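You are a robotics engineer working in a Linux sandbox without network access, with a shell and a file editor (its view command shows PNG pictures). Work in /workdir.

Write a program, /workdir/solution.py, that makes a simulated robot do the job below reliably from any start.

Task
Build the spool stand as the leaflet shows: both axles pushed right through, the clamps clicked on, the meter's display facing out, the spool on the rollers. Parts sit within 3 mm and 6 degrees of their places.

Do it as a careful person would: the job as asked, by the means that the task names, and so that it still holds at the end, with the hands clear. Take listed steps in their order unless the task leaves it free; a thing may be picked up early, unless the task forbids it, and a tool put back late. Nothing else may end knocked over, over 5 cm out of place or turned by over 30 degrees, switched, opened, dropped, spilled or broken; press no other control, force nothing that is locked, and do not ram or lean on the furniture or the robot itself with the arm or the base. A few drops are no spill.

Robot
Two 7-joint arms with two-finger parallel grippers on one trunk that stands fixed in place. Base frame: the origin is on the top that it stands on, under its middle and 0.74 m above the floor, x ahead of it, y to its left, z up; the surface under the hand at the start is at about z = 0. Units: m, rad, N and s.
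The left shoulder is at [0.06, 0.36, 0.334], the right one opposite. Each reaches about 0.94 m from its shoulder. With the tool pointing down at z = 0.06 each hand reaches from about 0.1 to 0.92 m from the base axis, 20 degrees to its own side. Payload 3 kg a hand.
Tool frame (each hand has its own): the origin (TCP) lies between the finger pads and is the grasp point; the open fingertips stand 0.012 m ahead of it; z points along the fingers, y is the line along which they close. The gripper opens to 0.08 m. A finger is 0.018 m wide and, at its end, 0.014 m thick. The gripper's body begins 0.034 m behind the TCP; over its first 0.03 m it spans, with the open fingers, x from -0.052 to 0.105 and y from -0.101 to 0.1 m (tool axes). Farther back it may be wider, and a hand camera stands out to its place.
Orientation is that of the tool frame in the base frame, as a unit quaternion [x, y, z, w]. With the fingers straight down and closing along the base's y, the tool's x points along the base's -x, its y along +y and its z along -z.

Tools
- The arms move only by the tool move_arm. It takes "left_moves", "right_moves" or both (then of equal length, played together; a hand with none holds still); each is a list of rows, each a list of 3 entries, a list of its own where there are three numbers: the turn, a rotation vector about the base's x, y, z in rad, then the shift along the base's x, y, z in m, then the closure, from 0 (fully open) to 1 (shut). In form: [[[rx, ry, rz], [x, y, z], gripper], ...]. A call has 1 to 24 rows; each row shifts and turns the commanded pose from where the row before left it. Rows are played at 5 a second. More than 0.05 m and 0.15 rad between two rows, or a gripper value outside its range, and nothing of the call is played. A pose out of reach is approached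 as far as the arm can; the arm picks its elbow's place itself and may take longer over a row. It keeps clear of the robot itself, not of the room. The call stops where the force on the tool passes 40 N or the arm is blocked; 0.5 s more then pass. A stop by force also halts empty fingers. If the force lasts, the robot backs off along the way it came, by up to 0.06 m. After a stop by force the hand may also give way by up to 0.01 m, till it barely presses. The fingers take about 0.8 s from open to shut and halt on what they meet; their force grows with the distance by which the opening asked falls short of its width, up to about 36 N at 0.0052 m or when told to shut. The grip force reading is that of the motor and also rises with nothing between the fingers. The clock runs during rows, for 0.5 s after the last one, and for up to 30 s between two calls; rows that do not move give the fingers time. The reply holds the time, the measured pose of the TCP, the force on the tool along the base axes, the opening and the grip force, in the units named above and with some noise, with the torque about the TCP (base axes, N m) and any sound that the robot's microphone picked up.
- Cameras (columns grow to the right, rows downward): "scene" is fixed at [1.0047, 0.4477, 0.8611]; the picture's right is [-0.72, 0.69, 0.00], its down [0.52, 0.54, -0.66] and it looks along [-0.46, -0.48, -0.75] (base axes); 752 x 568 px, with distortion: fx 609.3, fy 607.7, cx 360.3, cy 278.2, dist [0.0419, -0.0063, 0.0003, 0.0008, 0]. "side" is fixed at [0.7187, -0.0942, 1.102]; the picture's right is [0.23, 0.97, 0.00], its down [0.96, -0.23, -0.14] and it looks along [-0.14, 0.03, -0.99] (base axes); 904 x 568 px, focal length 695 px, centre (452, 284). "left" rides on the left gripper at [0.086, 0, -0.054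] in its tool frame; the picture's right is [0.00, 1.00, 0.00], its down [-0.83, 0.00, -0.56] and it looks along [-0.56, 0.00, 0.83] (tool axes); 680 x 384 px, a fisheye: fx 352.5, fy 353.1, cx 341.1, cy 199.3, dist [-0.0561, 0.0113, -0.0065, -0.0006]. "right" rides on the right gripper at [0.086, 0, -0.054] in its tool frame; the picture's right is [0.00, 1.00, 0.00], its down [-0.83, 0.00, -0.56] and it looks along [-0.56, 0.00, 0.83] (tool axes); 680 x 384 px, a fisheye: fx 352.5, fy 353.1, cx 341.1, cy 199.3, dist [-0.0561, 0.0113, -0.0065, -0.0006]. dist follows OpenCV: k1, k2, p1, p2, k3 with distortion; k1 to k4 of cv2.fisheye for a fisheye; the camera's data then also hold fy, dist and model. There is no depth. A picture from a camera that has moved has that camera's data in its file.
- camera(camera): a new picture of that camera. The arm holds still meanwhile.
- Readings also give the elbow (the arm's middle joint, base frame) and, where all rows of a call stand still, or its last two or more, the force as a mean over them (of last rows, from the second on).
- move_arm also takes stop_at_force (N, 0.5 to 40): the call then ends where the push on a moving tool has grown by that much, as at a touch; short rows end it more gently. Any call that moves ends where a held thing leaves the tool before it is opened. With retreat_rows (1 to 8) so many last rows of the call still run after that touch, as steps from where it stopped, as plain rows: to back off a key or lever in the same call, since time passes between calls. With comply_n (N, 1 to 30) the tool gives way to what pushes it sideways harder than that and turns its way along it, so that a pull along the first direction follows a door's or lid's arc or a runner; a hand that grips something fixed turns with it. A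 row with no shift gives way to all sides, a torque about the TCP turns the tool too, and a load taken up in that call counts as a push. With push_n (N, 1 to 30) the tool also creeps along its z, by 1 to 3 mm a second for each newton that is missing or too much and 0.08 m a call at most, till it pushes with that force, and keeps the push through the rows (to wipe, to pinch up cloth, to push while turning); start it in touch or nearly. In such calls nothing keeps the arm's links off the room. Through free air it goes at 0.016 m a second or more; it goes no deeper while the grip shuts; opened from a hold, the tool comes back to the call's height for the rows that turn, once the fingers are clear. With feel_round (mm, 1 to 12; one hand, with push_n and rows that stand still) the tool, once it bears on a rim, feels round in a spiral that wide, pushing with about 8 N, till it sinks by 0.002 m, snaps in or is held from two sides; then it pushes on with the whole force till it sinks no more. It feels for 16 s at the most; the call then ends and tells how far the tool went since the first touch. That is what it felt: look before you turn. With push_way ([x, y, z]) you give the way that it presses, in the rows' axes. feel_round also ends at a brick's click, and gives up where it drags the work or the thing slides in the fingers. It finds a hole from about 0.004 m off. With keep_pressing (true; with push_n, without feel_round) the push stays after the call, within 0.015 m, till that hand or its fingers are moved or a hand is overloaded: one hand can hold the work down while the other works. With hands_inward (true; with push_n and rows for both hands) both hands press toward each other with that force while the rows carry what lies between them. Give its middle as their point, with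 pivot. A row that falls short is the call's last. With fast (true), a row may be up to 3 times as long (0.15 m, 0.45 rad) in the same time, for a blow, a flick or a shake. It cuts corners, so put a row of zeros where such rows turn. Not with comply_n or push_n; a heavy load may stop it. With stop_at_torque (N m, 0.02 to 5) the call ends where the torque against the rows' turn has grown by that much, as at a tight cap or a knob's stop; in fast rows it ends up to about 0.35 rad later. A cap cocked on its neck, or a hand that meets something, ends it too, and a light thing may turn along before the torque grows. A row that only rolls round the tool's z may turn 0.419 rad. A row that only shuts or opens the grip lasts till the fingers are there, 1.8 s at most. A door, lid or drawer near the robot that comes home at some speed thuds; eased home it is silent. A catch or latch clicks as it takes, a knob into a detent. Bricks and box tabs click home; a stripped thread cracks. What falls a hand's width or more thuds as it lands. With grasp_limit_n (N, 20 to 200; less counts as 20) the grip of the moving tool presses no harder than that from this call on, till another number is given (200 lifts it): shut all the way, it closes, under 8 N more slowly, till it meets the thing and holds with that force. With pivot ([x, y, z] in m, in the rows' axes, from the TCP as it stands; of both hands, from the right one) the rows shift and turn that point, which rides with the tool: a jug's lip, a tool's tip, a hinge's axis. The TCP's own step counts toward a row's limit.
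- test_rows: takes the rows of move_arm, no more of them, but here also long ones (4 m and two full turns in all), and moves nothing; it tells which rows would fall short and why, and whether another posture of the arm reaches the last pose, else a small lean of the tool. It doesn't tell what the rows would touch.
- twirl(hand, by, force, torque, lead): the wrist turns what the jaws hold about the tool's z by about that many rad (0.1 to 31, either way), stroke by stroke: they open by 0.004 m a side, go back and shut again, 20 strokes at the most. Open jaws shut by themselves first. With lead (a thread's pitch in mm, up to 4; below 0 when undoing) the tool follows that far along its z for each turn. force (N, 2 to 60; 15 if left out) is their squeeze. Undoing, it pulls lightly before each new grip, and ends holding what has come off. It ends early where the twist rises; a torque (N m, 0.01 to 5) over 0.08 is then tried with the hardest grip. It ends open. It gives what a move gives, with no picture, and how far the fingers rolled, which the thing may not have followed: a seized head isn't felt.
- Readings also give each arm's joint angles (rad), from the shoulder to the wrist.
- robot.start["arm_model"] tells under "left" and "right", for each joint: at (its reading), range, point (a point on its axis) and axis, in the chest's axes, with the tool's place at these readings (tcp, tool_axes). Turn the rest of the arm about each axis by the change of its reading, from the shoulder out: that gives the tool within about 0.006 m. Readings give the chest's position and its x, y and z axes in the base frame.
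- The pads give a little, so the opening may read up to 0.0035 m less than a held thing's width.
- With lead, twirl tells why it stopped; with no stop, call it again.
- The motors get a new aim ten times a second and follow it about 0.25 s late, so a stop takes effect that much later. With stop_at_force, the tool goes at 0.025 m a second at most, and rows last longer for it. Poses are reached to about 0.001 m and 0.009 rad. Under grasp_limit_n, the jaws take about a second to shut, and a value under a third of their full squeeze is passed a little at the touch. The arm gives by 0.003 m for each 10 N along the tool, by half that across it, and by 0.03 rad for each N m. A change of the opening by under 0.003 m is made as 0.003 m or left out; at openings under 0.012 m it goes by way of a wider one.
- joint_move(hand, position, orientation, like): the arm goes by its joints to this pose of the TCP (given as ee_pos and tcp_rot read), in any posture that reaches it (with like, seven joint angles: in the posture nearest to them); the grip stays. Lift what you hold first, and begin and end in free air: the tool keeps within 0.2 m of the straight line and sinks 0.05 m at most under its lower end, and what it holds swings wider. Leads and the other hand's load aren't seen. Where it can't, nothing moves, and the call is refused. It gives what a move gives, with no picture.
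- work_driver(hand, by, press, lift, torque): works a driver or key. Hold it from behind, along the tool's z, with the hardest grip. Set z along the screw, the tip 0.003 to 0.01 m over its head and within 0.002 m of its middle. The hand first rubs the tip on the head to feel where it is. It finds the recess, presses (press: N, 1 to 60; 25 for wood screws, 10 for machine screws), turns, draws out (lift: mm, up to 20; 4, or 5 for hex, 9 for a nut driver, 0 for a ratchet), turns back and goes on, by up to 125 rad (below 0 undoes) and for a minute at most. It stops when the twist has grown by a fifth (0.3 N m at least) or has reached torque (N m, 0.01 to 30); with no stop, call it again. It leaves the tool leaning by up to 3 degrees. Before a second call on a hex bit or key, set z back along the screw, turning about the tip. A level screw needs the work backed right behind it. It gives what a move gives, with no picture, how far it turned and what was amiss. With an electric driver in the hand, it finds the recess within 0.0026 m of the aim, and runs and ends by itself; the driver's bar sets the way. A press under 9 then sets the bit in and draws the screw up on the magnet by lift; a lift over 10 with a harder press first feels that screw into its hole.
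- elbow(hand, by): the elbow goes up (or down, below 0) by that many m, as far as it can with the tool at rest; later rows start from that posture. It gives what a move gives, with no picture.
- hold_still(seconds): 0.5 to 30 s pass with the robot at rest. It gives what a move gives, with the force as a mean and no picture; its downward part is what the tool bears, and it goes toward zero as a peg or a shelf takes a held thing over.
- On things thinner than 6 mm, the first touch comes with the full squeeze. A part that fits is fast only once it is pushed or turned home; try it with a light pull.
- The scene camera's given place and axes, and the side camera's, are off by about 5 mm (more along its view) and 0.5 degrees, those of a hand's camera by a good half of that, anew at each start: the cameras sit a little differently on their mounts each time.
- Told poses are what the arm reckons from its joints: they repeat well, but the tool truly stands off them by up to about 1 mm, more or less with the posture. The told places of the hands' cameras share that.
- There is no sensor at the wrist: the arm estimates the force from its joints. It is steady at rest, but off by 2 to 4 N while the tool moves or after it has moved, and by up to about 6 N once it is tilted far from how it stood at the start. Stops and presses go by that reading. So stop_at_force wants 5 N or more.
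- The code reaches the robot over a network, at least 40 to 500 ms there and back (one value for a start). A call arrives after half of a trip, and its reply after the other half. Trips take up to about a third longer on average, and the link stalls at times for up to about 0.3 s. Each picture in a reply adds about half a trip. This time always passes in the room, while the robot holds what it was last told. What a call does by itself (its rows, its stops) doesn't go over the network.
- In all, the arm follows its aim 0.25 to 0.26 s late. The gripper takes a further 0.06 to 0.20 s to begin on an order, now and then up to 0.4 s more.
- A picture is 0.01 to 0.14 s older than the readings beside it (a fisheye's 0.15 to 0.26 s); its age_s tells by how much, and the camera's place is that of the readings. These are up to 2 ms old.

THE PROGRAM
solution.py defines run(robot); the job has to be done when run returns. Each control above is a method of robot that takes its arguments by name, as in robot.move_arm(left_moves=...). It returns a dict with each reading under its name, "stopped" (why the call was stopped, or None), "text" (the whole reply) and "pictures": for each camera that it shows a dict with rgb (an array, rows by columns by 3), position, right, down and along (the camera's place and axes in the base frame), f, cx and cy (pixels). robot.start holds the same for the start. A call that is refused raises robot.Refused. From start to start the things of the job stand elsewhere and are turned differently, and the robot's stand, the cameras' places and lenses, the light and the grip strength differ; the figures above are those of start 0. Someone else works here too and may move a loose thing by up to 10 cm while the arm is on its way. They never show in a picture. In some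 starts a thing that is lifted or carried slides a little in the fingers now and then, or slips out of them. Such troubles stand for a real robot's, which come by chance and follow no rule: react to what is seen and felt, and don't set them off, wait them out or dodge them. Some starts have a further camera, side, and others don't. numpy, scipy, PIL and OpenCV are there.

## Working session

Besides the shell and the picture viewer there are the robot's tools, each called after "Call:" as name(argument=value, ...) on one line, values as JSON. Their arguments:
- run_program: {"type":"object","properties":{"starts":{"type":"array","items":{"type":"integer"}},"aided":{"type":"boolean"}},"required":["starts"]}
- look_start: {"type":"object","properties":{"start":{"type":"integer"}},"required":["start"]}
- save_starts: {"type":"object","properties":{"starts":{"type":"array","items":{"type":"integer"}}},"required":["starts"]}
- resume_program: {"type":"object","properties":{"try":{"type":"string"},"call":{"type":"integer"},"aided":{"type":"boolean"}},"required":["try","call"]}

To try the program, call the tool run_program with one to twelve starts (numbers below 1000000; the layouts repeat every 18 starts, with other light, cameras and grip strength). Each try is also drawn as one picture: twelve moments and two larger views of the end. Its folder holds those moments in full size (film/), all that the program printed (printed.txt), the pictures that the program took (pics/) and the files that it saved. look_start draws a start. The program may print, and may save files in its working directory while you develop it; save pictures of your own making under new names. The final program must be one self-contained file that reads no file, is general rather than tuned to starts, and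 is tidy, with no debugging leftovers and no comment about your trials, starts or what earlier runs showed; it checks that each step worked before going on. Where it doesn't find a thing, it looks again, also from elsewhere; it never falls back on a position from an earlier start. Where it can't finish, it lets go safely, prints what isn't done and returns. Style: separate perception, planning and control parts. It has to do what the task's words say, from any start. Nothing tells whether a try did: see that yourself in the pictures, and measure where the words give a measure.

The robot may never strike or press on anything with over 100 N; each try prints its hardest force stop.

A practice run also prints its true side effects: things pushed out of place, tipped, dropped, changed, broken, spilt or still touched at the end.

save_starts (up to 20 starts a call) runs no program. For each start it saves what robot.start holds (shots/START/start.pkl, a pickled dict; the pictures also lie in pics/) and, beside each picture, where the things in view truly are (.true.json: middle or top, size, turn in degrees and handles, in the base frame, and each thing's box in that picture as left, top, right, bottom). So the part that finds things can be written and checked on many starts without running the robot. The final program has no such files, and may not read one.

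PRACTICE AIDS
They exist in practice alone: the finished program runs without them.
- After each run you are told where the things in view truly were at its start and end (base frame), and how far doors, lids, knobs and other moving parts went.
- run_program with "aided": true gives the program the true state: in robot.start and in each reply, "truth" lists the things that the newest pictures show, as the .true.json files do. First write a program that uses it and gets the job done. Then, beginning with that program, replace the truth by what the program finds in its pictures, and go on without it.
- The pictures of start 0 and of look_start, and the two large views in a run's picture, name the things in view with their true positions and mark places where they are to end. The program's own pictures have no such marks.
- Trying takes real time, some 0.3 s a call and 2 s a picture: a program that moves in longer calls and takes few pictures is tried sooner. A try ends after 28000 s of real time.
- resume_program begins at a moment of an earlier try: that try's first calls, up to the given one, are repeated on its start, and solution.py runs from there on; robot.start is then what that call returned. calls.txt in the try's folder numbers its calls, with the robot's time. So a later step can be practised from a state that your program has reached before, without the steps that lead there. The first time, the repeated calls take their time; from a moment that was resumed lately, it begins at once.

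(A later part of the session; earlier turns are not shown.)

```bash
cd /workdir && cat src/30_camera.py src/40_search.py
```

```text
# ---------------------------------------------------------------------------------------------
# Perception: pictures and edge fitting
# ---------------------------------------------------------------------------------------------

class Picture:
    """A picture with its camera's pose and lens, and the bodies that ride in front of that camera."""

    def __init__(self, data, mount=np.eye(4), screens=()):
        self.rgb = np.asarray(data["rgb"], np.float32)
        axes = Rotation.from_matrix(np.column_stack([data["right"], data["down"], data["along"]])).as_matrix()
        self.pose = make_pose(data["position"], axes) @ mount
        self.size = np.array(self.rgb.shape[1::-1])
        self.focal = np.array([data["f"], data.get("fy", data["f"])])
        self.centre = np.array([data["cx"], data["cy"]])
        self.fisheye = data.get("model") == "fisheye"
        self.dist = np.array(data.get("dist", np.zeros(5)), float)
        self.screens = list(screens)
        self.classes = None

    @property
    def eye(self):
        return self.pose[:3, 3]

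    def project(self, points):
        """The pixels of points; those outside the lens's field come out far off the picture."""
        x, y, z = np.moveaxis((points - self.eye) @ self.pose[:3, :3], -1, 0)
        off_axis = np.arctan2(np.hypot(x, y), z)
        if self.fisheye:
            scale = off_axis * np.polyval([*self.dist[::-1], 1], off_axis ** 2) / (np.hypot(x, y) + 1e-12)
            u, v = x * scale, y * scale
        else:
            k1, k2, p1, p2, k3 = self.dist
            x, y = x / np.maximum(z, 1e-6), y / np.maximum(z, 1e-6)
            square = x * x + y * y
            scale = np.polyval([k3, k2, k1, 1], square)
            u = x * scale + 2 * p1 * x * y + p2 * (square + 2 * x * x)
            v = y * scale + 2 * p2 * x * y + p1 * (square + 2 * y * y)
        pixels = np.stack([u, v], -1) * self.focal + self.centre
        return np.where(off_axis[..., None] < (1.06 if self.fisheye else 0.85), pixels, -1000.0)

    def inside(self, pixels, border):
        return ((pixels > border) & (pixels < self.size - 1 - border)).all(-1)

    def shows(self, points, others):
        """Which points are in the picture with nothing in front of them."""
        shown = self.inside(self.project(points), 5)
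        for body in (*self.screens, *others):
            shown[shown] = ~body.hides(self.eye, points[shown])
        return shown


def sample(image, pixels, outside=None):
    """An image's values at a grid of pixels; off the image, those of its border or the value given."""
    pixels = pixels.astype(np.float32)
    mode = cv2.BORDER_REPLICATE if outside is None else cv2.BORDER_CONSTANT
    return cv2.remap(image, pixels[..., 0], pixels[..., 1], cv2.INTER_LINEAR, borderMode=mode,
                     borderValue=(outside or 0,) * 4)


def find_steps(picture, pixels, normals, reach):
    """The offsets and weights of the clearest steps in colour along a line through each pixel."""
    pitch = 1 / 3
    offsets = np.arange(-reach - 2, reach + 2, pitch)
    lines = pixels[:, None] + offsets[:, None] * normals[:, None]
    tangents = normals[:, None, ::-1] * (1, -1)
    colours = sum(sample(picture.rgb, lines + side * tangents) for side in (-2, -1, 0, 1, 2)) / 5
    slope = np.linalg.norm(gaussian_filter1d(colours, 0.7 / pitch, axis=1, order=1), axis=2) / pitch
    before, here, after = slope[:, :-2], slope[:, 1:-1], slope[:, 2:]
    contrast = np.maximum(here - 2.5, 0) / (colours[:, 1:-1].mean(2) + 40)
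    weights = np.where((here >= before) & (here > after), contrast / (contrast + 0.06), 0)
    places = offsets[1:-1] + pitch * np.clip((before - after) / (2 * (before - 2 * here + after) - 1e-9), -1, 1)
    best = np.argsort(-weights, axis=1)[:, :3 + int(reach / 4)]
    return np.take_along_axis(places, best, 1).T, np.take_along_axis(weights, best, 1).T


def visible_edges(picture, body, others, frame, most):
    """Pixels on a body's edges, their normals, and how they move along these as the body moves in a frame."""
    points, tangents = body.shape.edges(carry(invert(body.pose), picture.eye))
    points, tangents = carry(body.pose, points), tangents @ body.pose[:3, :3].T
    along = (picture.project(points + 0.1 * MM * tangents) - picture.project(points)) / 0.1
    length = np.linalg.norm(along, axis=1)
    chosen = np.flatnonzero(picture.shows(points, others) & (length > 0.3) & (length < 50))
    chosen = chosen[np.linspace(0, len(chosen) - 1, min(most, len(chosen))).astype(int)]
    points, normals = points[chosen], along[chosen, ::-1] * (1, -1) / length[chosen, None]
    pixels = picture.project(points)
    slopes = np.column_stack([((picture.project(points + 1e-6 * axis) - pixels) * normals).sum(1) / 1e-6
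                              for axis in frame[:3, :3].T])
    return pixels, normals, np.hstack([slopes, np.cross(carry(invert(frame), points), slopes)])


def fit_edges(body, pictures, others, spread, frame=None):
    """Lays a body's edges on those in the pictures; gives its pose and the share of its edges found.

    `spread` tells how far (mm along, then degrees about the axes of `frame`) the body may be from its
    pose. The search starts from many poses within that, and then narrows in on the best of them.
    """
    frame = make_pose(body.middle) if frame is None else frame
    spread = np.array(spread) * np.repeat([MM, DEG], 3)
    random = np.random.default_rng(0)
    change, found = np.zeros(6), 0.0

    def changed():
        return frame @ make_pose(change[:3], turn(change[3:])) @ invert(frame) @ body.pose

    for starts, share, most in ((120, 1.0, 160), (30, 0.25, 300), (1, 0.0, 700), (1, 0.0, 700)):
        views = [visible_edges(picture, Body(body.shape, changed()), others, frame, most) for picture in pictures]
        slopes = np.vstack([view[2] for view in views]) * spread
        if len(slopes) < 12:
            return changed(), 0.0
        scatter = share * np.sqrt((slopes ** 2).sum(1).mean())
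        steps = [find_steps(picture, *view[:2], np.clip(3 * scatter, 4, 48))
                 for picture, view in zip(pictures, views) if len(view[0])]
        places, weights = (np.hstack(column).astype(np.float32, "C") for column in zip(*steps))
        tries = random.normal(0, 1.2 * share, (starts, 6))
        tries[0] = 0
        trust = min(0.6, 150 / len(slopes))
        for width in np.geomspace(np.clip(scatter / 2.5, 1, 6), 1.2 if starts > 1 else 0.7, 7):
            misses = places - (tries @ slopes.T).astype(np.float32)[:, None]
            pulls = weights * np.exp(-0.5 * (misses / np.float32(width)) ** 2)
            total = pulls.sum(1)
            weighted = (trust / width * total / (total + 0.3))[..., None] * slopes
            pull = np.einsum("kmi,km->ki", weighted, (pulls * misses).sum(1) / (total + 1e-9))
            pull -= tries + change / spread
            tries += np.linalg.solve(weighted.transpose(0, 2, 1) @ slopes + np.eye(6), pull[..., None])[..., 0]
        best = np.argmax(pulls.max(1).mean(1) - 0.004 * ((tries + change / spread) ** 2).sum(1))
        change += tries[best] * spread
        found = ((np.abs(misses[best]) < 1.2) & (weights > 0.25)).any(0).mean()
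    return changed(), found


# ---------------------------------------------------------------------------------------------
# Perception: finding things by their colours
# ---------------------------------------------------------------------------------------------

# Classes of pixels: the mean and the spread of their tints, counted from the board's own tint.
PIXEL_CLASSES = {
    "board": ((0, 0, -0.15), (0.05, 0.05, 0.4)), "wood": ((-0.08, -0.05, 0.5), (0.07, 0.07, 0.3)),
    "brown": ((0.13, -0.14, -0.7), (0.06, 0.07, 0.4)), "shade": ((0.05, -0.03, -1.6), (0.15, 0.13, 0.4)),
    "grey": ((-0.19, 0.19, 0.3), (0.06, 0.06, 0.4)), "dark": ((-0.16, 0.17, -0.9), (0.06, 0.06, 0.45)),
    "blue": ((-0.6, 0.73, -0.5), (0.17, 0.15, 0.7)), "purple": ((0.35, 0.95, -0.6), (0.2, 0.2, 0.7)),
    "red": ((0.6, 0.16, -0.6), (0.28, 0.1, 0.7)), "orange": ((0.33, -0.3, -0.3), (0.14, 0.2, 0.5)),
    "green": ((-1.2, -0.6, -0.1), (0.35, 0.2, 0.6)), "yellow": ((-0.03, -0.85, 0.2), (0.08, 0.25, 0.6)),
    "display": ((-0.26, 0, 0), (0.05, 0.06, 0.35)),
}
# How much a class of pixels speaks for a part's colour; any class that isn't named speaks against it.
LIKENESS = {
    "grey": {"grey": 1, "dark": 0.5},
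    "steel": {"grey": 1, "dark": 1, "shade": 0.3, "red": 0.3, "brown": 0, "orange": 0, "board": -0.3},
    "dark": {"dark": 1, "shade": 1, "grey": 0.8, "brown": 0.2, "red": -0.3, "board": -0.5},
    "red": {"red": 1.5, "shade": 0.3, "brown": 0.3, "orange": 0.3, "dark": 0, "grey": -0.3, "board": -0.3},
    "orange": {"orange": 1, "brown": 0.5, "red": 0.3, "shade": 0, "board": -0.3, "wood": -0.5},
    "blue": {"blue": 1}, "purple": {"purple": 1}, "green": {"green": 1}, "yellow": {"yellow": 1},
    "display": {"display": 1.5, "wood": 0.3, "grey": 0, "board": 0.3, "dark": 0, "brown": 0, "shade": 0},
    "board": {"board": 1, "brown": 1, "shade": 1}, "anything": dict.fromkeys(PIXEL_CLASSES, 1),
}
VOTES = {colour: np.float32([likeness.get(name, -1) for name in PIXEL_CLASSES])
         for colour, likeness in LIKENESS.items()}


def tints(picture):
    """For each pixel the logarithms of red over green, of blue over green, and of green."""
    red, green, blue = np.moveaxis(np.log(cv2.GaussianBlur(picture.rgb, None, 0.6) + 4), -1, 0)
    return np.stack([red - green, blue - green, green], -1)


def is_brown(tint):
    return (tint[..., 0] > 0.08) & (tint[..., 0] - tint[..., 1] > 0.25)


def flat_grid(xs, ys, z):
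    return np.stack(np.broadcast_arrays(*np.meshgrid(xs, ys), z), -1)


def covers(shape, pose, points):
    """Whether points lie clearly over or under a level slab."""
    points = carry(invert(pose), points)
    return ((points > shape.low + 3 * MM) & (points < shape.high - 3 * MM))[..., :2].all(-1)


def find_board(pictures):
    """The board's pose, as the outline with the darker brown inside and the brighter wood outside."""
    centre, span = np.array([0.45, 0, 0]), np.arange(-200, 201) * 4 * MM
    grid = flat_grid(span, span, 0.0)
    contrast = 0
    for picture in pictures:
        tint = sample(tints(picture), picture.project(centre + grid + BOARD.middle), 0)
        brown, light = np.float32(is_brown(tint)), tint[..., 2]
        around = cv2.GaussianBlur(brown * light, None, 4) / (cv2.GaussianBlur(brown, None, 4) + 1e-3)
        contrast = contrast + brown * np.clip(light - around, -0.12, 0.12)
    matches = []
    for yaw in np.arange(-90, 90, 2) * DEG:
        outside = (np.abs(grid[80:-80, 80:-80] @ turn(yaw * Z)) - BOARD.high)[..., :2].max(-1)
        outline = np.float32(np.sign(outside) * (np.abs(outside) < 12 * MM))
        _, score, _, (column, row) = cv2.minMaxLoc(cv2.matchTemplate(contrast, outline, cv2.TM_CCORR))
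        matches.append((score, make_pose(centre + grid[row + 120, column + 120], turn(yaw * Z))))
    return fit_edges(Body(BOARD, highest(matches)), pictures, [], (6, 6, 0.1, 0.01, 0.01, 1))[0]


def mottled(tint, classes):
    """The patches in which warm tints change from bead to bead, as they do on the cartridge."""
    warm = np.float32([name in ("board", "wood", "brown", "orange") for name in PIXEL_CLASSES])[classes]
    share, mean, square = (cv2.GaussianBlur(warm * (tint[..., 0] - tint[..., 1]) ** k, None, 2.5) for k in range(3))
    patches = np.uint8(warm * (square * share - mean ** 2) > (0.075 * share) ** 2)
    patches = cv2.morphologyEx(patches, cv2.MORPH_CLOSE, np.ones((3, 3)))
    return cv2.morphologyEx(patches, cv2.MORPH_OPEN, np.ones((7, 7))) > 0


def classify(picture, board):
    """The class of each pixel; the board that the picture shows tells its exposure and colour cast."""
    tint = tints(picture)
    points = carry(board, flat_grid(np.linspace(-0.15, 0.15, 30), np.linspace(-0.43, 0.43, 86), BOARD_TOP))
    pixels = picture.project(points.reshape(-1, 3))
    seen = sample(tint, pixels[None], 0)[0]
    seen = seen[is_brown(seen)]
    tint -= np.median(seen, axis=0) if len(seen) > 30 else np.float32([0.2, -0.24, 4.7])
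    costs = [(((tint - np.float32(mean)) / np.float32(spread)) ** 2).sum(-1) + np.float32(2 * np.log(spread).sum())
             for mean, spread in PIXEL_CLASSES.values()]
    classes = np.argmin(costs, axis=0).astype(np.uint8)
    classes[mottled(tint, classes)] = list(PIXEL_CLASSES).index("orange")
    return classes


class Evidence:
    """What a picture says for and against each colour; if `novel`, only beyond what known bodies account for."""

    def __init__(self, picture, known, novel):
        self.picture, self.known = picture, known
        self.explained = np.zeros(picture.classes.shape, bool)
        outlines = {}
        for body in (*picture.screens, *known) if novel else ():
            for colour, wire in zip(body.shape.colours, body.shape.wires):
                pixels = picture.project(carry(body.pose, wire))
                pixels = pixels[pixels[:, 0] > -999].round().astype(np.int32)
                if len(pixels) > 2:
                    mask = outlines.setdefault(colour, np.zeros(picture.classes.shape, np.uint8))
                    cv2.fillConvexPoly(mask, cv2.convexHull(pixels), 1)
        for colour, mask in outlines.items():
            self.explained |= (cv2.dilate(mask, np.ones((5, 5))) > 0) & (VOTES[colour][picture.classes] >= 0)
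        self.maps = {}

    def votes(self, colour, pixels):
        if colour not in self.maps:
            votes = VOTES[colour][self.picture.classes]
            self.maps[colour] = np.where(self.explained, np.minimum(votes, 0), votes)
        return sample(self.maps[colour], pixels, 0)

    def support(self, body, shifts=np.zeros((1, 3)), rays=20):
        """For each of a body's colours: its votes at some shifts, summed over its area, and that area."""
        picture = self.picture
        towards = body.middle - picture.eye
        axes = turn(swing(Z, unit(towards)))
        flat = (body.corners - picture.eye) @ axes
        flat = flat[:, :2] / np.maximum(flat[:, 2:], 10 * MM)
        low, high = flat.min(0), flat.max(0)
        pitch = np.sqrt(np.prod(high - low)) / rays
        ways = flat_grid(*(np.arange(a + pitch / 2, b, pitch) for a, b in zip(low, high)), 1.0).reshape(-1, 3) @ axes.T
        entries = body.entries(picture.eye, picture.eye + ways)
        hit = np.isfinite(entries.min(0))
        points = picture.eye + ways[hit] * entries.min(0)[hit, None]
        shown = picture.shows(points, self.known)
        colours = np.array(body.shape.colours)[entries.argmin(0)[hit][shown]]
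        pixels = picture.project(points[shown] + shifts[:, None])
        rows = [np.r_[self.votes(colour, pixels[:, colours == colour]).sum(1), (colours == colour).sum()]
                if colour in colours else np.zeros(len(shifts) + 1) for colour in dict.fromkeys(body.shape.colours)]
        return np.array(rows) * pitch ** 2 * np.linalg.norm(towards)


def agreement(body, views):
    """How well the pictures agree with a body's colours, the worst of them counting most; from -1 to about 1."""
    votes, areas = sum(view.support(body) for view in views).T
    overall = votes.sum() / (areas.sum() + 1e-9)
    return (overall + min([overall, *(votes / (areas + 1e-9))[areas > 0.12 * areas.sum()]])) / 2


def standing_out(body, views):
    """How well the pictures agree with a body's colours, less what speaks for these all round it as well."""
    shifts = 1.2 * body.shape.radius * np.array([rotation[0] for rotation in turns(Z, 8)])
    support = sum(view.support(body, shifts, 10).sum(0) for view in views)
    return agreement(body, views) - max(0.0, np.median(support[:-1]) / (support[-1] + 1e-9))


def patch_likeness(mark, views, grid, pitch):
    """How much the pictures show a patch of a mark's colours and size at each point of a level grid."""
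    total, weight = 0, 0.3
    for view in views:
        pixels = view.picture.project(grid)
        sharpness = view.picture.inside(pixels, 5) * 0.3 / np.linalg.norm(grid - view.picture.eye, axis=-1)
        votes = np.max([view.votes(colour, pixels) for colour in mark.by_colour], axis=0)
        total, weight = total + sharpness * np.maximum(2 * votes - 1, 0), weight + sharpness
    too_big = np.ones((2 * int(mark.radius / pitch) + 3,) * 2)
    return cv2.morphologyEx(cv2.GaussianBlur(total / weight, None, 0.25 * mark.radius / pitch), cv2.MORPH_TOPHAT, too_big)


def likely_places(kind, views, board, most, tumbled=False):
    """Where the pictures show a kind's mark, at its usual height over the bench or at any; the likeliest first."""
    mark, pitch = kind.mark, 3 * MM
    spans = [np.arange(low - 0.12, high + 0.12, pitch) for low, high in zip(BENCH.low[:2], BENCH.high)]
    heights = np.arange(4, 80, 8) * MM if tumbled else [mark.middle[2] - kind.shape.low[2]]
    grids = carry(board, [flat_grid(*spans, BOARD_TOP + height) for height in heights])
    likeness = np.array([patch_likeness(mark, views, grid, pitch) for grid in grids]) * covers(BENCH, board, grids[0])
    places = []
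    while len(places) < most and likeness.max() > 0.06:
        places.append(grids[np.unravel_index(likeness.argmax(), likeness.shape)])
        likeness[:, np.linalg.norm((grids[0] - places[-1])[..., :2], axis=-1) < 0.6 * mark.radius + 8 * MM] = 0
    return places


def distinct(kind, rotations, by):
    """Those of some rotations that make a part look different from all before them."""
    kept = np.zeros((1, 3, 3))
    for rotation in rotations:
        if np.abs(rotation @ kind.alike - kept[:, None]).max((2, 3)).min() > by:
            kept = np.vstack([kept, [rotation]])
    return kept[1:]


def resting_poses(kind, place, ground, ups):
    """The ways in which a part can lie on level ground with its mark over a place and one of some sides up."""
    slenderness = 2 * kind.shape.radius / (kind.shape.high - kind.shape.low).min()
    yaws = turns(Z, 12 + 2 * int(1.5 * slenderness))
    for rotation in distinct(kind, (yaw @ turn(swing(unit(up), Z)) for up in ups for yaw in yaws), 0.1):
        body = Body(kind.shape, make_pose(place - rotation @ kind.mark.middle, rotation))
        yield moved(body.pose, (ground - body.corners[:, 2].min()) * Z)


def tumbled_poses(kind, place):
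    """Poses in which a part has its mark at a place, turned in all ways."""
    rotations = distinct(kind, Rotation.random(2000, 0).as_matrix(), 0.22 if len(kind.alike) > 2 else 0.36)
    return [make_pose(place - rotation @ kind.mark.middle, rotation) for rotation in rotations]


def best_shift(shape, pose, views, shifts):
    support = sum(view.support(Body(shape, pose), shifts)[:, :-1].sum(0) for view in views)
    return support.max(), moved(pose, shifts[support.argmax()])


def match_colours(kind, poses, views, tumbled):
    """Those of some poses that fit the colours in the pictures best, once they are shifted and turned a little."""
    steps = np.linspace(-1, 1, 5 if tumbled else 9) * (8 * MM + 0.25 * kind.mark.radius)
    shifts = np.array(list(itertools.product(steps, steps, steps if tumbled else [0])))
    axes, sizes = (np.eye(3), (16, 10, 6, 3)) if tumbled else ([Z], (7, 3))
    matches = [best_shift(kind.shape, pose, views, shifts) for pose in poses]
    for _, pose in sorted(matches, key=lambda match: -match[0])[:3 + 5 * tumbled]:
        for size, axis in itertools.product(sizes, axes):
            middle = carry(pose, kind.shape.middle)
            pose = highest(best_shift(kind.shape, moved(pose, rotation=k * size * DEG * axis, about=middle), views, shifts / 4)
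                           for k in (-1, 0, 1))
        yield pose
```

```bash
cd /workdir && cat src/50_scene.py src/60_kinematics.py
```

```text
# ---------------------------------------------------------------------------------------------
# Perception: what is where
# ---------------------------------------------------------------------------------------------

# How far a held part may have slid (mm) and swung (degrees), and how much better it must then fit the picture.
SLIDES = [(1, 0.3, 0.0), (1.5, 1.5, 0.04), (6, 0.5, 0.08), (4, 4, 0.11), (9, 18, 0.2)]


DBG = 0
NOTE = lambda *a: None
def find_mount(shots):
    """How a hand's camera sits off its told place, from pictures of its open jaws and the tool's poses."""
    pictures = [Picture(data) for data, _ in shots]
    for picture, (_, tool) in zip(pictures, shots):
        picture.pose = invert(tool) @ picture.pose
    pads, _ = fit_edges(Body(PADS, np.eye(4)), pictures, [Body(BETWEEN_PADS, np.eye(4))], (2.5, 2.5, 2.5, .1, .1, .1))
    return invert(pictures[0].pose) @ invert(pads) @ pictures[0].pose


@dataclass(eq=False)
class Part(Body):
    kind: Kind
    step: Step = None
    held: bool = False
    display_seen: bool = False
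    missed: tuple = ()
    rested: int = 0


def levelled(kind, pose, within, rests=None):
    """The pose set level if it is close to a way of lying on level ground, else None."""
    ups = [pose[:3, :3] @ alike @ unit(rest) for alike in kind.alike for rest in rests or kind.rests]
    tilt = swing(highest((up[2], up) for up in ups), Z)
    return moved(pose, rotation=tilt, about=carry(pose, kind.shape.middle)) if np.linalg.norm(tilt) < within else None


def nearest_alike(kind, pose, wanted):
    """Of the poses in which a part looks and fits as in a given one, the one turned least from `wanted`."""
    return highest((np.trace(wanted[:3, :3].T @ pose[:3, :3] @ alike), pose @ make_pose(rotation=alike))
                   for alike in kind.alike)


def askew(kind, pose, wanted):
    """The rotation vector by which a part is turned from a pose; a round part's turn about its axis doesn't count."""
    pose = nearest_alike(kind, pose, wanted)
    return swing(wanted[:3, 1], pose[:3, 1]) if len(kind.alike) > 2 else turn_between(wanted, pose)


def display_contrast(pose, picture, others):
    """How much brighter a picture shows the meter's display than the strip under it; 0 if it shows neither."""
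    patches = [carry(pose, np.roll(flat_grid(np.linspace(-17, 17, 12), np.linspace(*span, 4), 7.5), 1, -1).reshape(-1, 3) * MM)
               for span in ((16, 28), (3, 9))]
    patches = [patch[picture.shows(patch, others)] for patch in patches]
    if pose[:3, 0] @ unit(picture.eye - pose[:3, 3]) < 0.3 or min(map(len, patches)) < 16:
        return 0.0
    display, strip = (np.percentile(sample(picture.rgb, picture.project(patch[None]))[..., 1], 60) for patch in patches)
    return float(np.log((display + 5) / (strip + 5)))


def orient_meter(meter, picture, others):
    """Turns the meter's pose the way round in which a picture shows its display, if it does."""
    middle = METER.shape.middle * (0, 1, 1)
    poses = [meter.pose @ make_pose(middle - flip @ middle, flip) for flip in both_ends(turns(X, 2))]
    contrasts = [display_contrast(pose, picture, others) for pose in poses]
    NOTE("display", meter, meter.pose, max(contrasts), contrasts)
    if max(contrasts) > 0.3:
        meter.pose, meter.display_seen = poses[np.argmax(contrasts)], True
    elif meter.pose[2, 0] > 0.8:
        meter.pose = poses[1]


class Scene:
    """The bench and the parts on it, as the pictures have shown them."""

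    def __init__(self, pictures):
        self.board = find_board(pictures)
        self.leaflet = []
        self.parts = []
        self.lost = []
        self.refuted = []

    @property
    def cradles(self):
        return [Body(shape, self.board @ make_pose(place[:3, 3] * (1, 1, 0))) for _, shape, place in CRADLES]

    @property
    def base(self):
        return next((part for part in self.parts if part.kind is BASE), None)

    @property
    def seated(self):
        return [part for part in self.parts if part.step]

    def loose(self, kind):
        return [part for part in self.parts if part.kind is kind and not part.step]

    def missing(self, kind):
        """How many parts of a kind have not been found."""
        return (kind is BASE) + sum(step.kind is kind for step in STEPS) - sum(part.kind is kind for part in self.parts)

    def bodies(self, *without):
        fixtures = [Body(LABEL, self.board), Body(WALL, self.board), Body(TRUNK, np.eye(4)), *self.cradles]
        return [body for body in (*fixtures, *self.leaflet, *self.parts) if body not in without]

    def obstacles(self, *without):
        """What a hand has to keep clear of."""
        held = [part for part in self.parts if part.held]
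        return [Body(BOARD, self.board), *self.bodies(*without, *held)]

    def ground(self, point):
        return BOARD_TOP * covers(BOARD, self.board, point)

    def views(self, pictures, part=None):
        """The pictures' evidence about a known part, or about things that are not known yet."""
        for picture in pictures:
            if picture.classes is None:
                picture.classes = classify(picture, self.board)
        return [Evidence(picture, self.bodies(part), part is None) for picture in pictures]

    def quality(self, body, found, views):
        """How sure it is that a body is there, from its colours and the share of its edges found; sure over 0."""
        middle = body.middle
        in_reach = covers(BENCH, self.board, middle) and TRUNK.distance(middle[None])[0] > 0.04 and middle[0] > 0.05
        colours = standing_out(body, views) if in_reach else -1
        refuted = sum(body.shape is other.shape and distance(body.pose, other.pose) < 8 * MM for other in self.refuted)
        return min(colours - 0.15, found - 0.4) + (colours + found - 1) / 4 - 0.15 * refuted

    def unsupported(self, body):
        """By how much a body hangs in the air or sticks in other things."""
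        return abs(clearance([body], self.obstacles(), 0.03))

    def matches(self, kind, place, views, tumbled):
        """Bodies of a kind near a place that fit the pictures, each with its quality."""
        poses = tumbled_poses(kind, place) if tumbled else resting_poses(kind, place, self.ground(place), kind.rests)
        for pose in match_colours(kind, poses, views, tumbled):
            if standing_out(Body(kind.shape, pose), views) > -0.1:
                spread = (3, 3, 3, *(4 + 3 * tumbled,) * 3)
                pose, found = self.fit(kind, pose, [view.picture for view in views], self.bodies(), spread)
                body = Body(kind.shape, pose)
                doubt = tumbled and 0.05 + 30 * max(0.0, self.unsupported(body) - 3 * MM)
                DBG and print(kind.name, tumbled, place, six(pose), "found %.2f col %.2f q %.2f doubt %.2f" % (found, standing_out(body, views), self.quality(body, found, views), doubt))
                yield self.quality(body, found, views) - doubt, body

    def candidates(self, kind, pictures, count, thorough=False):
        """Up to `count` poses of things of a kind that are not known yet: lying level, or if thorough, in any way."""
        views, scored, chosen = self.views(pictures), [], {}
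        places = [(place, False) for place in likely_places(kind, views, self.board, 2 * count + 4)]
        places += [(place, True) for place in likely_places(kind, views, self.board, 2, True)] if thorough else []
        for place, tumbled in places:
            sure = [body for body, quality in chosen.items() if quality > 0.35 + 0.2 * tumbled]
            near = [view for view in views if view.picture.shows(place[None], view.known)[0] or tumbled]
            near = sorted(near, key=lambda view: np.linalg.norm(view.picture.eye - place))[:3]
            if len(sure) >= count or not near or any(body.gap_to_points(place[None], 1) < 8 * MM for body in sure):
                continue
            scored += self.matches(kind, place, near, tumbled)
            chosen = {}
            for quality, body in sorted(scored, key=lambda pair: -pair[0]):
                if quality > 0 and len(chosen) < count and not any(body.overlaps(other) for other in chosen):
                    chosen[body] = quality
        DBG is None and print(kind.name[:3], np.array(list(chosen.values())), end=" ")
        for body, quality in chosen.items():
            NOTE("found", Part(kind.shape, body.pose, kind), body.pose, quality, thorough)
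        return [body.pose for body in chosen]

    @staticmethod
    def fit(kind, pose, pictures, others, spread):
        pose, found = fit_edges(Body(kind.shape, pose), pictures, others, spread)
        level = levelled(kind, pose, 6 * DEG)
        if level is not None:
            level, found_level = fit_edges(Body(kind.shape, level), pictures, others, (1, 1, 1, 0.1, 0.1, 1))
            if found_level > found - 0.08:
                return level, found_level
        return pose, found

    def search(self, kind, pictures, thorough=False):
        """Adds the parts of a kind that are still missing, as far as the pictures show them."""
        poses = self.candidates(kind, pictures, self.missing(kind), thorough) if self.missing(kind) and pictures else []
        self.parts += [Part(kind.shape, pose, kind) for pose in poses]
        return bool(poses)

    def search_stand(self, pictures):
        """Looks for the base, with all that sits in it, anywhere in the pictures."""
        stand, solids = [self.base, *self.seated], {}
        for part in stand:
            shift = np.array(part.step.place if part.step else 0) * MM
            for colour, group in part.shape.by_colour.items():
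                solids.setdefault(colour, []).extend((axis, centre + shift, half) for axis, centre, half in group)
        self.parts = [part for part in self.parts if part not in stand]
        poses = self.candidates(Kind("stand", Shape(3.0, **solids), [Z], [np.eye(3)]), pictures, 1)
        self.parts += stand
        for pose in poses:
            self.move_stand(pose)
        return bool(poses)

    def search_leaflet(self, pictures):
        self.leaflet = []
        for pose in self.candidates(FIGURE, pictures, 1):
            frame = make_pose(carry(pose, FIGURE.shape.middle))
            pose, _ = fit_edges(Body(SHEET, pose), pictures, self.bodies(), (4, 4, 1, 0.3, 0.3, 4), frame)
            self.leaflet = [Body(LEAFLET, pose)]

    def search_all(self, pictures):
        """Looks for everything that is missing, the most telling things first."""
        self.board, _ = fit_edges(Body(BOARD, self.board), pictures, self.parts, (5, 5, 0.1, 0.01, 0.01, 0.6))
        if not self.leaflet:
            self.search_leaflet(pictures)
        for kind in KINDS:
            self.search(kind, pictures)

    def forget(self, part):
        self.parts.remove(part)
        self.lost.append(part)

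    def cradle_place(self, kind, pose, within):
        """The place in a cradle that a part is within so many mm and twice as many degrees of, or None."""
        for place in (self.board @ place for held, _, place in CRADLES if held is kind):
            if distance(place, pose) < within * MM and np.linalg.norm(askew(kind, pose, place)) < 2 * within * DEG:
                return place
        return None

    def bedded(self, kind, pose, eye):
        """The pose set exactly into a cradle or on the ground, as seen from an eye, if it is close to that."""
        place = self.cradle_place(kind, pose, 9)
        if place is not None:
            poses = [(moved(pose, rotation=-askew(kind, pose, place)), (place - pose)[2, 3])]
        else:
            poses = [(level, max(self.ground(corner) - corner[2] for corner in Body(kind.shape, level).corners))
                     for rest in kind.rests if (level := levelled(kind, pose, 7 * DEG, [rest])) is not None]
        ray = carry(pose, kind.shape.middle) - eye
        poses = [(-rise, moved(level, rise * ray / ray[2])) for level, rise in poses if -9 * MM < rise < 12 * MM]
        return highest(poses) if poses else None

    def confirm(self, part, pictures, spread):
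        """Fits a loose part anew, from the last picture if it lies level; if it doesn't show there, it is forgotten."""
        others = self.bodies(part)
        pose, found = fit_edges(part, pictures, others, (spread,) * 6)
        sunk = min(corner[2] - self.ground(corner) for corner in Body(part.shape, pose).corners) < -3 * MM
        fits = [(found - 0.15 - 0.15 * sunk, (pose, found))]
        for start, share in ((pose, 0.5), (part.pose, 1)):
            if (start := self.bedded(part.kind, start, pictures[-1].eye)) is not None:
                freedom = np.array([1, 1, 0, 0, 0, 1]) * spread * share + (0, 0, 0.2, 0.05, 0.05, 0)
                fit = fit_edges(Body(part.shape, start), pictures[-1:], others, freedom)
                fits.append((fit[1], fit))
        pose, found = highest(fits)
        colours = agreement(Body(part.shape, pose), self.views(pictures[-1:], part))
        NOTE("confirm", part, pose, found, (colours, pose is not fits[0][1][0]))
        if found < 0.45 or colours < 0.15:
            self.forget(part)
            self.refuted.append(part)
            raise Trouble(f"the {part.kind.name} is not where it was")
        part.pose, place = pose, self.cradle_place(part.kind, pose, 4)
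        if place is not None:
            self.board = moved(self.board, (pose - place)[:3, 3] * (1, 1, 0))

    def seat(self, step):
        """The pose in which a step's part is to end."""
        place = np.array(step.place) * MM
        seat = self.base.pose @ make_pose(place)
        cheeks = [nearest_alike(CHEEK, part.pose, seat) @ make_pose(place - np.array(part.step.place) * MM)
                  for part in self.seated if part.kind is CHEEK and part.step.place[1] * place[1] >= 0]
        if cheeks and any(step.follows):
            shift = np.mean([carry(invert(seat), cheek[:3, 3]) for cheek in cheeks], axis=0) * step.follows
            seat = moved(seat @ make_pose(shift), rotation=turn_between(seat, cheeks[0]) * Z * (len(cheeks) == 1))
        return seat

    def misfit(self, part, step):
        """How far a part is from its seat: in mm along the way that it goes in and across that, and in degrees."""
        seat = self.base.pose @ make_pose(np.array(step.place) * MM)
        offset = carry(invert(seat), part.pose[:3, 3]) / MM
        turned = np.linalg.norm(askew(part.kind, part.pose, seat)) / DEG
        return -offset @ step.way, np.linalg.norm(np.cross(offset, step.way)), turned

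    def way_out(self, part):
        """The shift that frees a loose part: upward, but an axle whose tip is in the stand is drawn out."""
        for seat in (self.seat(step) for step in STEPS if step.kind is part.kind is AXLE):
            x, y, z = carry(invert(seat) @ part.pose, AXLE.shape.low * Y) / MM
            if np.hypot(x, z) < 7 and -60 < y < 44:
                return seat[:3, 1] * (50 - y) * MM
        return 0.02 * Z

    def move_stand(self, pose):
        before, self.base.pose = self.base.pose, levelled(BASE, pose, np.pi)
        for part in self.seated:
            part.pose = self.base.pose @ invert(before) @ part.pose

    def follow_stand(self, pictures):
        """Fits the base anew, and the cheeks within their play; tells whether the pictures show it there."""
        base = self.base
        pose, found = fit_edges(base, pictures, self.bodies(base), (3, 3, 1.5, 0.2, 0.2, 2))
        NOTE("stand", base, pose, found, 0)
        if found < 0.5:
            return False
        self.move_stand(pose)
        for cheek in (part for part in self.seated if part.kind is CHEEK):
            seat = self.seat(cheek.step)
            pose, found = fit_edges(Body(cheek.shape, seat), pictures, self.bodies(cheek), (.7, .7, .1, .1, .1, .5))
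            NOTE("cheek", cheek, pose, found, invert(seat) @ pose)
            cheek.pose = pose if found > 0.4 else cheek.pose
        return True

    def put(self, part, step):
        part.step, part.pose = step, nearest_alike(part.kind, self.seat(step), part.pose)

    def in_place(self, part, step, leeway=0.0):
        """Whether a part is in a step's place, give or take so many mm more than a picture can tell."""
        along, across, turned = self.misfit(part, step)
        NOTE("misfit", part, part.pose, 0, (along, across, turned))
        return abs(along) < 2.8 + leeway + step.beyond * (along < 0) and across < 2.8 + leeway / 2 and turned < 5

    def fit_load(self, part, picture, tool):
        """Fits a held part anew; that it has slid or swung between the pads is believed only on clear evidence."""
        views = self.views([picture], part)
        for _ in range(2):
            fits, before = [], part.corners
            for slide, swung, doubt in SLIDES:
                pose, found = fit_edges(part, [picture], self.bodies(part), (slide, 0.4, slide, 0.3, swung, 0.5), tool)
                colours = agreement(Body(part.shape, pose), views)
                NOTE("load", part, pose, found, colours)
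                fits.append((found + colours / 2 - doubt, pose))
            NOTE("held", part, highest(fits), int(np.argmax([f[0] for f in fits])), part.pose)
            part.pose = highest(fits)
            if np.linalg.norm(part.corners - before, axis=1).max() < 4 * MM:
                break

    def fit_seated(self, part, step, picture):
        """Whether a picture shows a part in its place."""
        part.pose = nearest_alike(part.kind, self.seat(step), part.pose)
        part.pose, found = fit_edges(part, [picture], self.bodies(part), (1.5, 1.5, 2, 1.5, 1.5, 1.5))
        colours = agreement(part, self.views([picture], part))
        NOTE("seated", part, part.pose, found, colours)
        return found > 0.35 and colours > 0 and self.in_place(part, step)


# ---------------------------------------------------------------------------------------------
# Planning: the arm's postures
# ---------------------------------------------------------------------------------------------

class Chain:
    """An arm's kinematics, for many postures at once."""
    ELBOW_SWINGS = (0.0, -0.45, 0.45, -0.9, 0.9)
    # How thick the arm is at four points from the elbow to the wrist, and at its flange.
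    RADII = (0.08, 0.08, 0.11, 0.128, 0.08)

    def __init__(self, model, chest):
        self.rest = np.array(model["at"])
        self.low, self.high = np.array(model["range"]).T
        self.points, self.axes = carry(chest, model["point"]), np.array(model["axis"]) @ chest[:3, :3].T
        self.tool = chest @ make_pose(model["tcp"], Rotation.from_matrix(model["tool_axes"]).as_matrix().T)

    def forward(self, postures):
        """The joints' points and axes, and the tool's poses."""
        poses, points, axes = np.tile(np.eye(4), (len(postures), 1, 1)), [], []
        for point, axis, change in zip(self.points, self.axes, (postures - self.rest).T):
            points.append(poses[:, :3, :3] @ point + poses[:, :3, 3])
            axes.append(poses[:, :3, :3] @ axis)
            link = np.tile(np.eye(4), (len(postures), 1, 1))
            link[:, :3, :3] = turn(np.outer(change, unit(axis)))
            link[:, :3, 3] = point - link[:, :3, :3] @ point
            poses = poses @ link
        return np.stack(points, 1), np.stack(axes, 1), poses @ self.tool

    def solve(self, goals, third):
        """Postures that reach poses with the third joint held, and whether they do."""
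        postures = np.tile([0, 0.3, 0, 2.0, 0, 1.0, 0], (len(goals), 1))
        postures[:, 2] = third
        wanted, have = (poses[:, :3, 3] - self.points[0] for poses in (goals, self.forward(postures)[2]))
        postures[:, 0] = np.arctan2(np.cross(have, wanted) @ self.axes[0], (have * wanted)[:, :2].sum(1))
        free = [0, 1, 3, 4, 5]
        for _ in range(16):
            points, axes, poses = self.forward(postures)
            tip, along = poses[:, None, :3, 3], poses[:, None, :3, 2]
            miss = np.hstack([goals[:, :3, 3] - tip[:, 0], 0.3 * (goals[:, :3, 2] - along[:, 0])])
            slopes = np.dstack([np.cross(axes, tip - points), 0.3 * np.cross(axes, along)])[:, free]
            step = np.linalg.solve(slopes @ slopes.transpose(0, 2, 1) + 1e-3 * np.eye(5), slopes @ miss[..., None])
            postures[:, free] += step[..., 0] / np.maximum(1, 2 * np.abs(step).max(1))
            postures = np.clip(postures, self.low, self.high)
        have, wanted = poses[:, :3, 0], goals[:, :3, 0]
        roll = np.arctan2((np.cross(have, wanted) * axes[:, 6]).sum(1), (have * wanted).sum(1))
        middle = (self.low[6] + self.high[6]) / 2
        postures[:, 6] = middle + (roll - middle + np.pi) % (2 * np.pi) - np.pi
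        return postures, np.linalg.norm(miss, axis=1) < 2 * MM

    def postures(self, goals, obstacles):
        """The easiest posture for each pose, and its strain; that is infinite where there is none."""
        count = len(self.ELBOW_SWINGS)
        postures, reached = self.solve(np.repeat(goals, count, 0), np.tile(self.ELBOW_SWINGS, len(goals)))
        room = np.minimum(postures - self.low, self.high - postures)
        strain = (2 * np.exp(-room / 0.15).sum(1) + 4 * np.exp(-room[:, 6] / 0.3) + postures[:, 2] ** 2
                  + 0.15 * postures[:, 4] ** 2 + 3 * np.exp(-(postures[:, 3] - 0.5) / 0.2))
        points, _, tools = self.forward(postures)
        strain += 12 * np.maximum(-tools[:, 1, 3] * np.sign(self.points[0, 1]) - 0.15, 0)
        links = np.stack([points[:, 3] + share * (points[:, 4] - points[:, 3]) for share in (0, 0.35, 0.7, 1)]
                         + [points[:, 6]], 1).reshape(-1, 3)
        tall = [body for body in obstacles if body.corners[:, 2].max() > 0.04]
        gaps = np.min([links[:, 2], *(body.shape.distance(carry(invert(body.pose), links)) for body in tall)], 0)
        gaps = (gaps.reshape(len(postures), -1) - self.RADII).min(1)
        strain += 2 * np.exp(-gaps / 0.015)
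        strain = np.where(reached & (room.min(1) > 0.08) & (gaps > 0), strain, np.inf).reshape(-1, count)
        return postures.reshape(-1, count, 7)[np.arange(len(goals)), strain.argmin(1)], strain.min(1)
```

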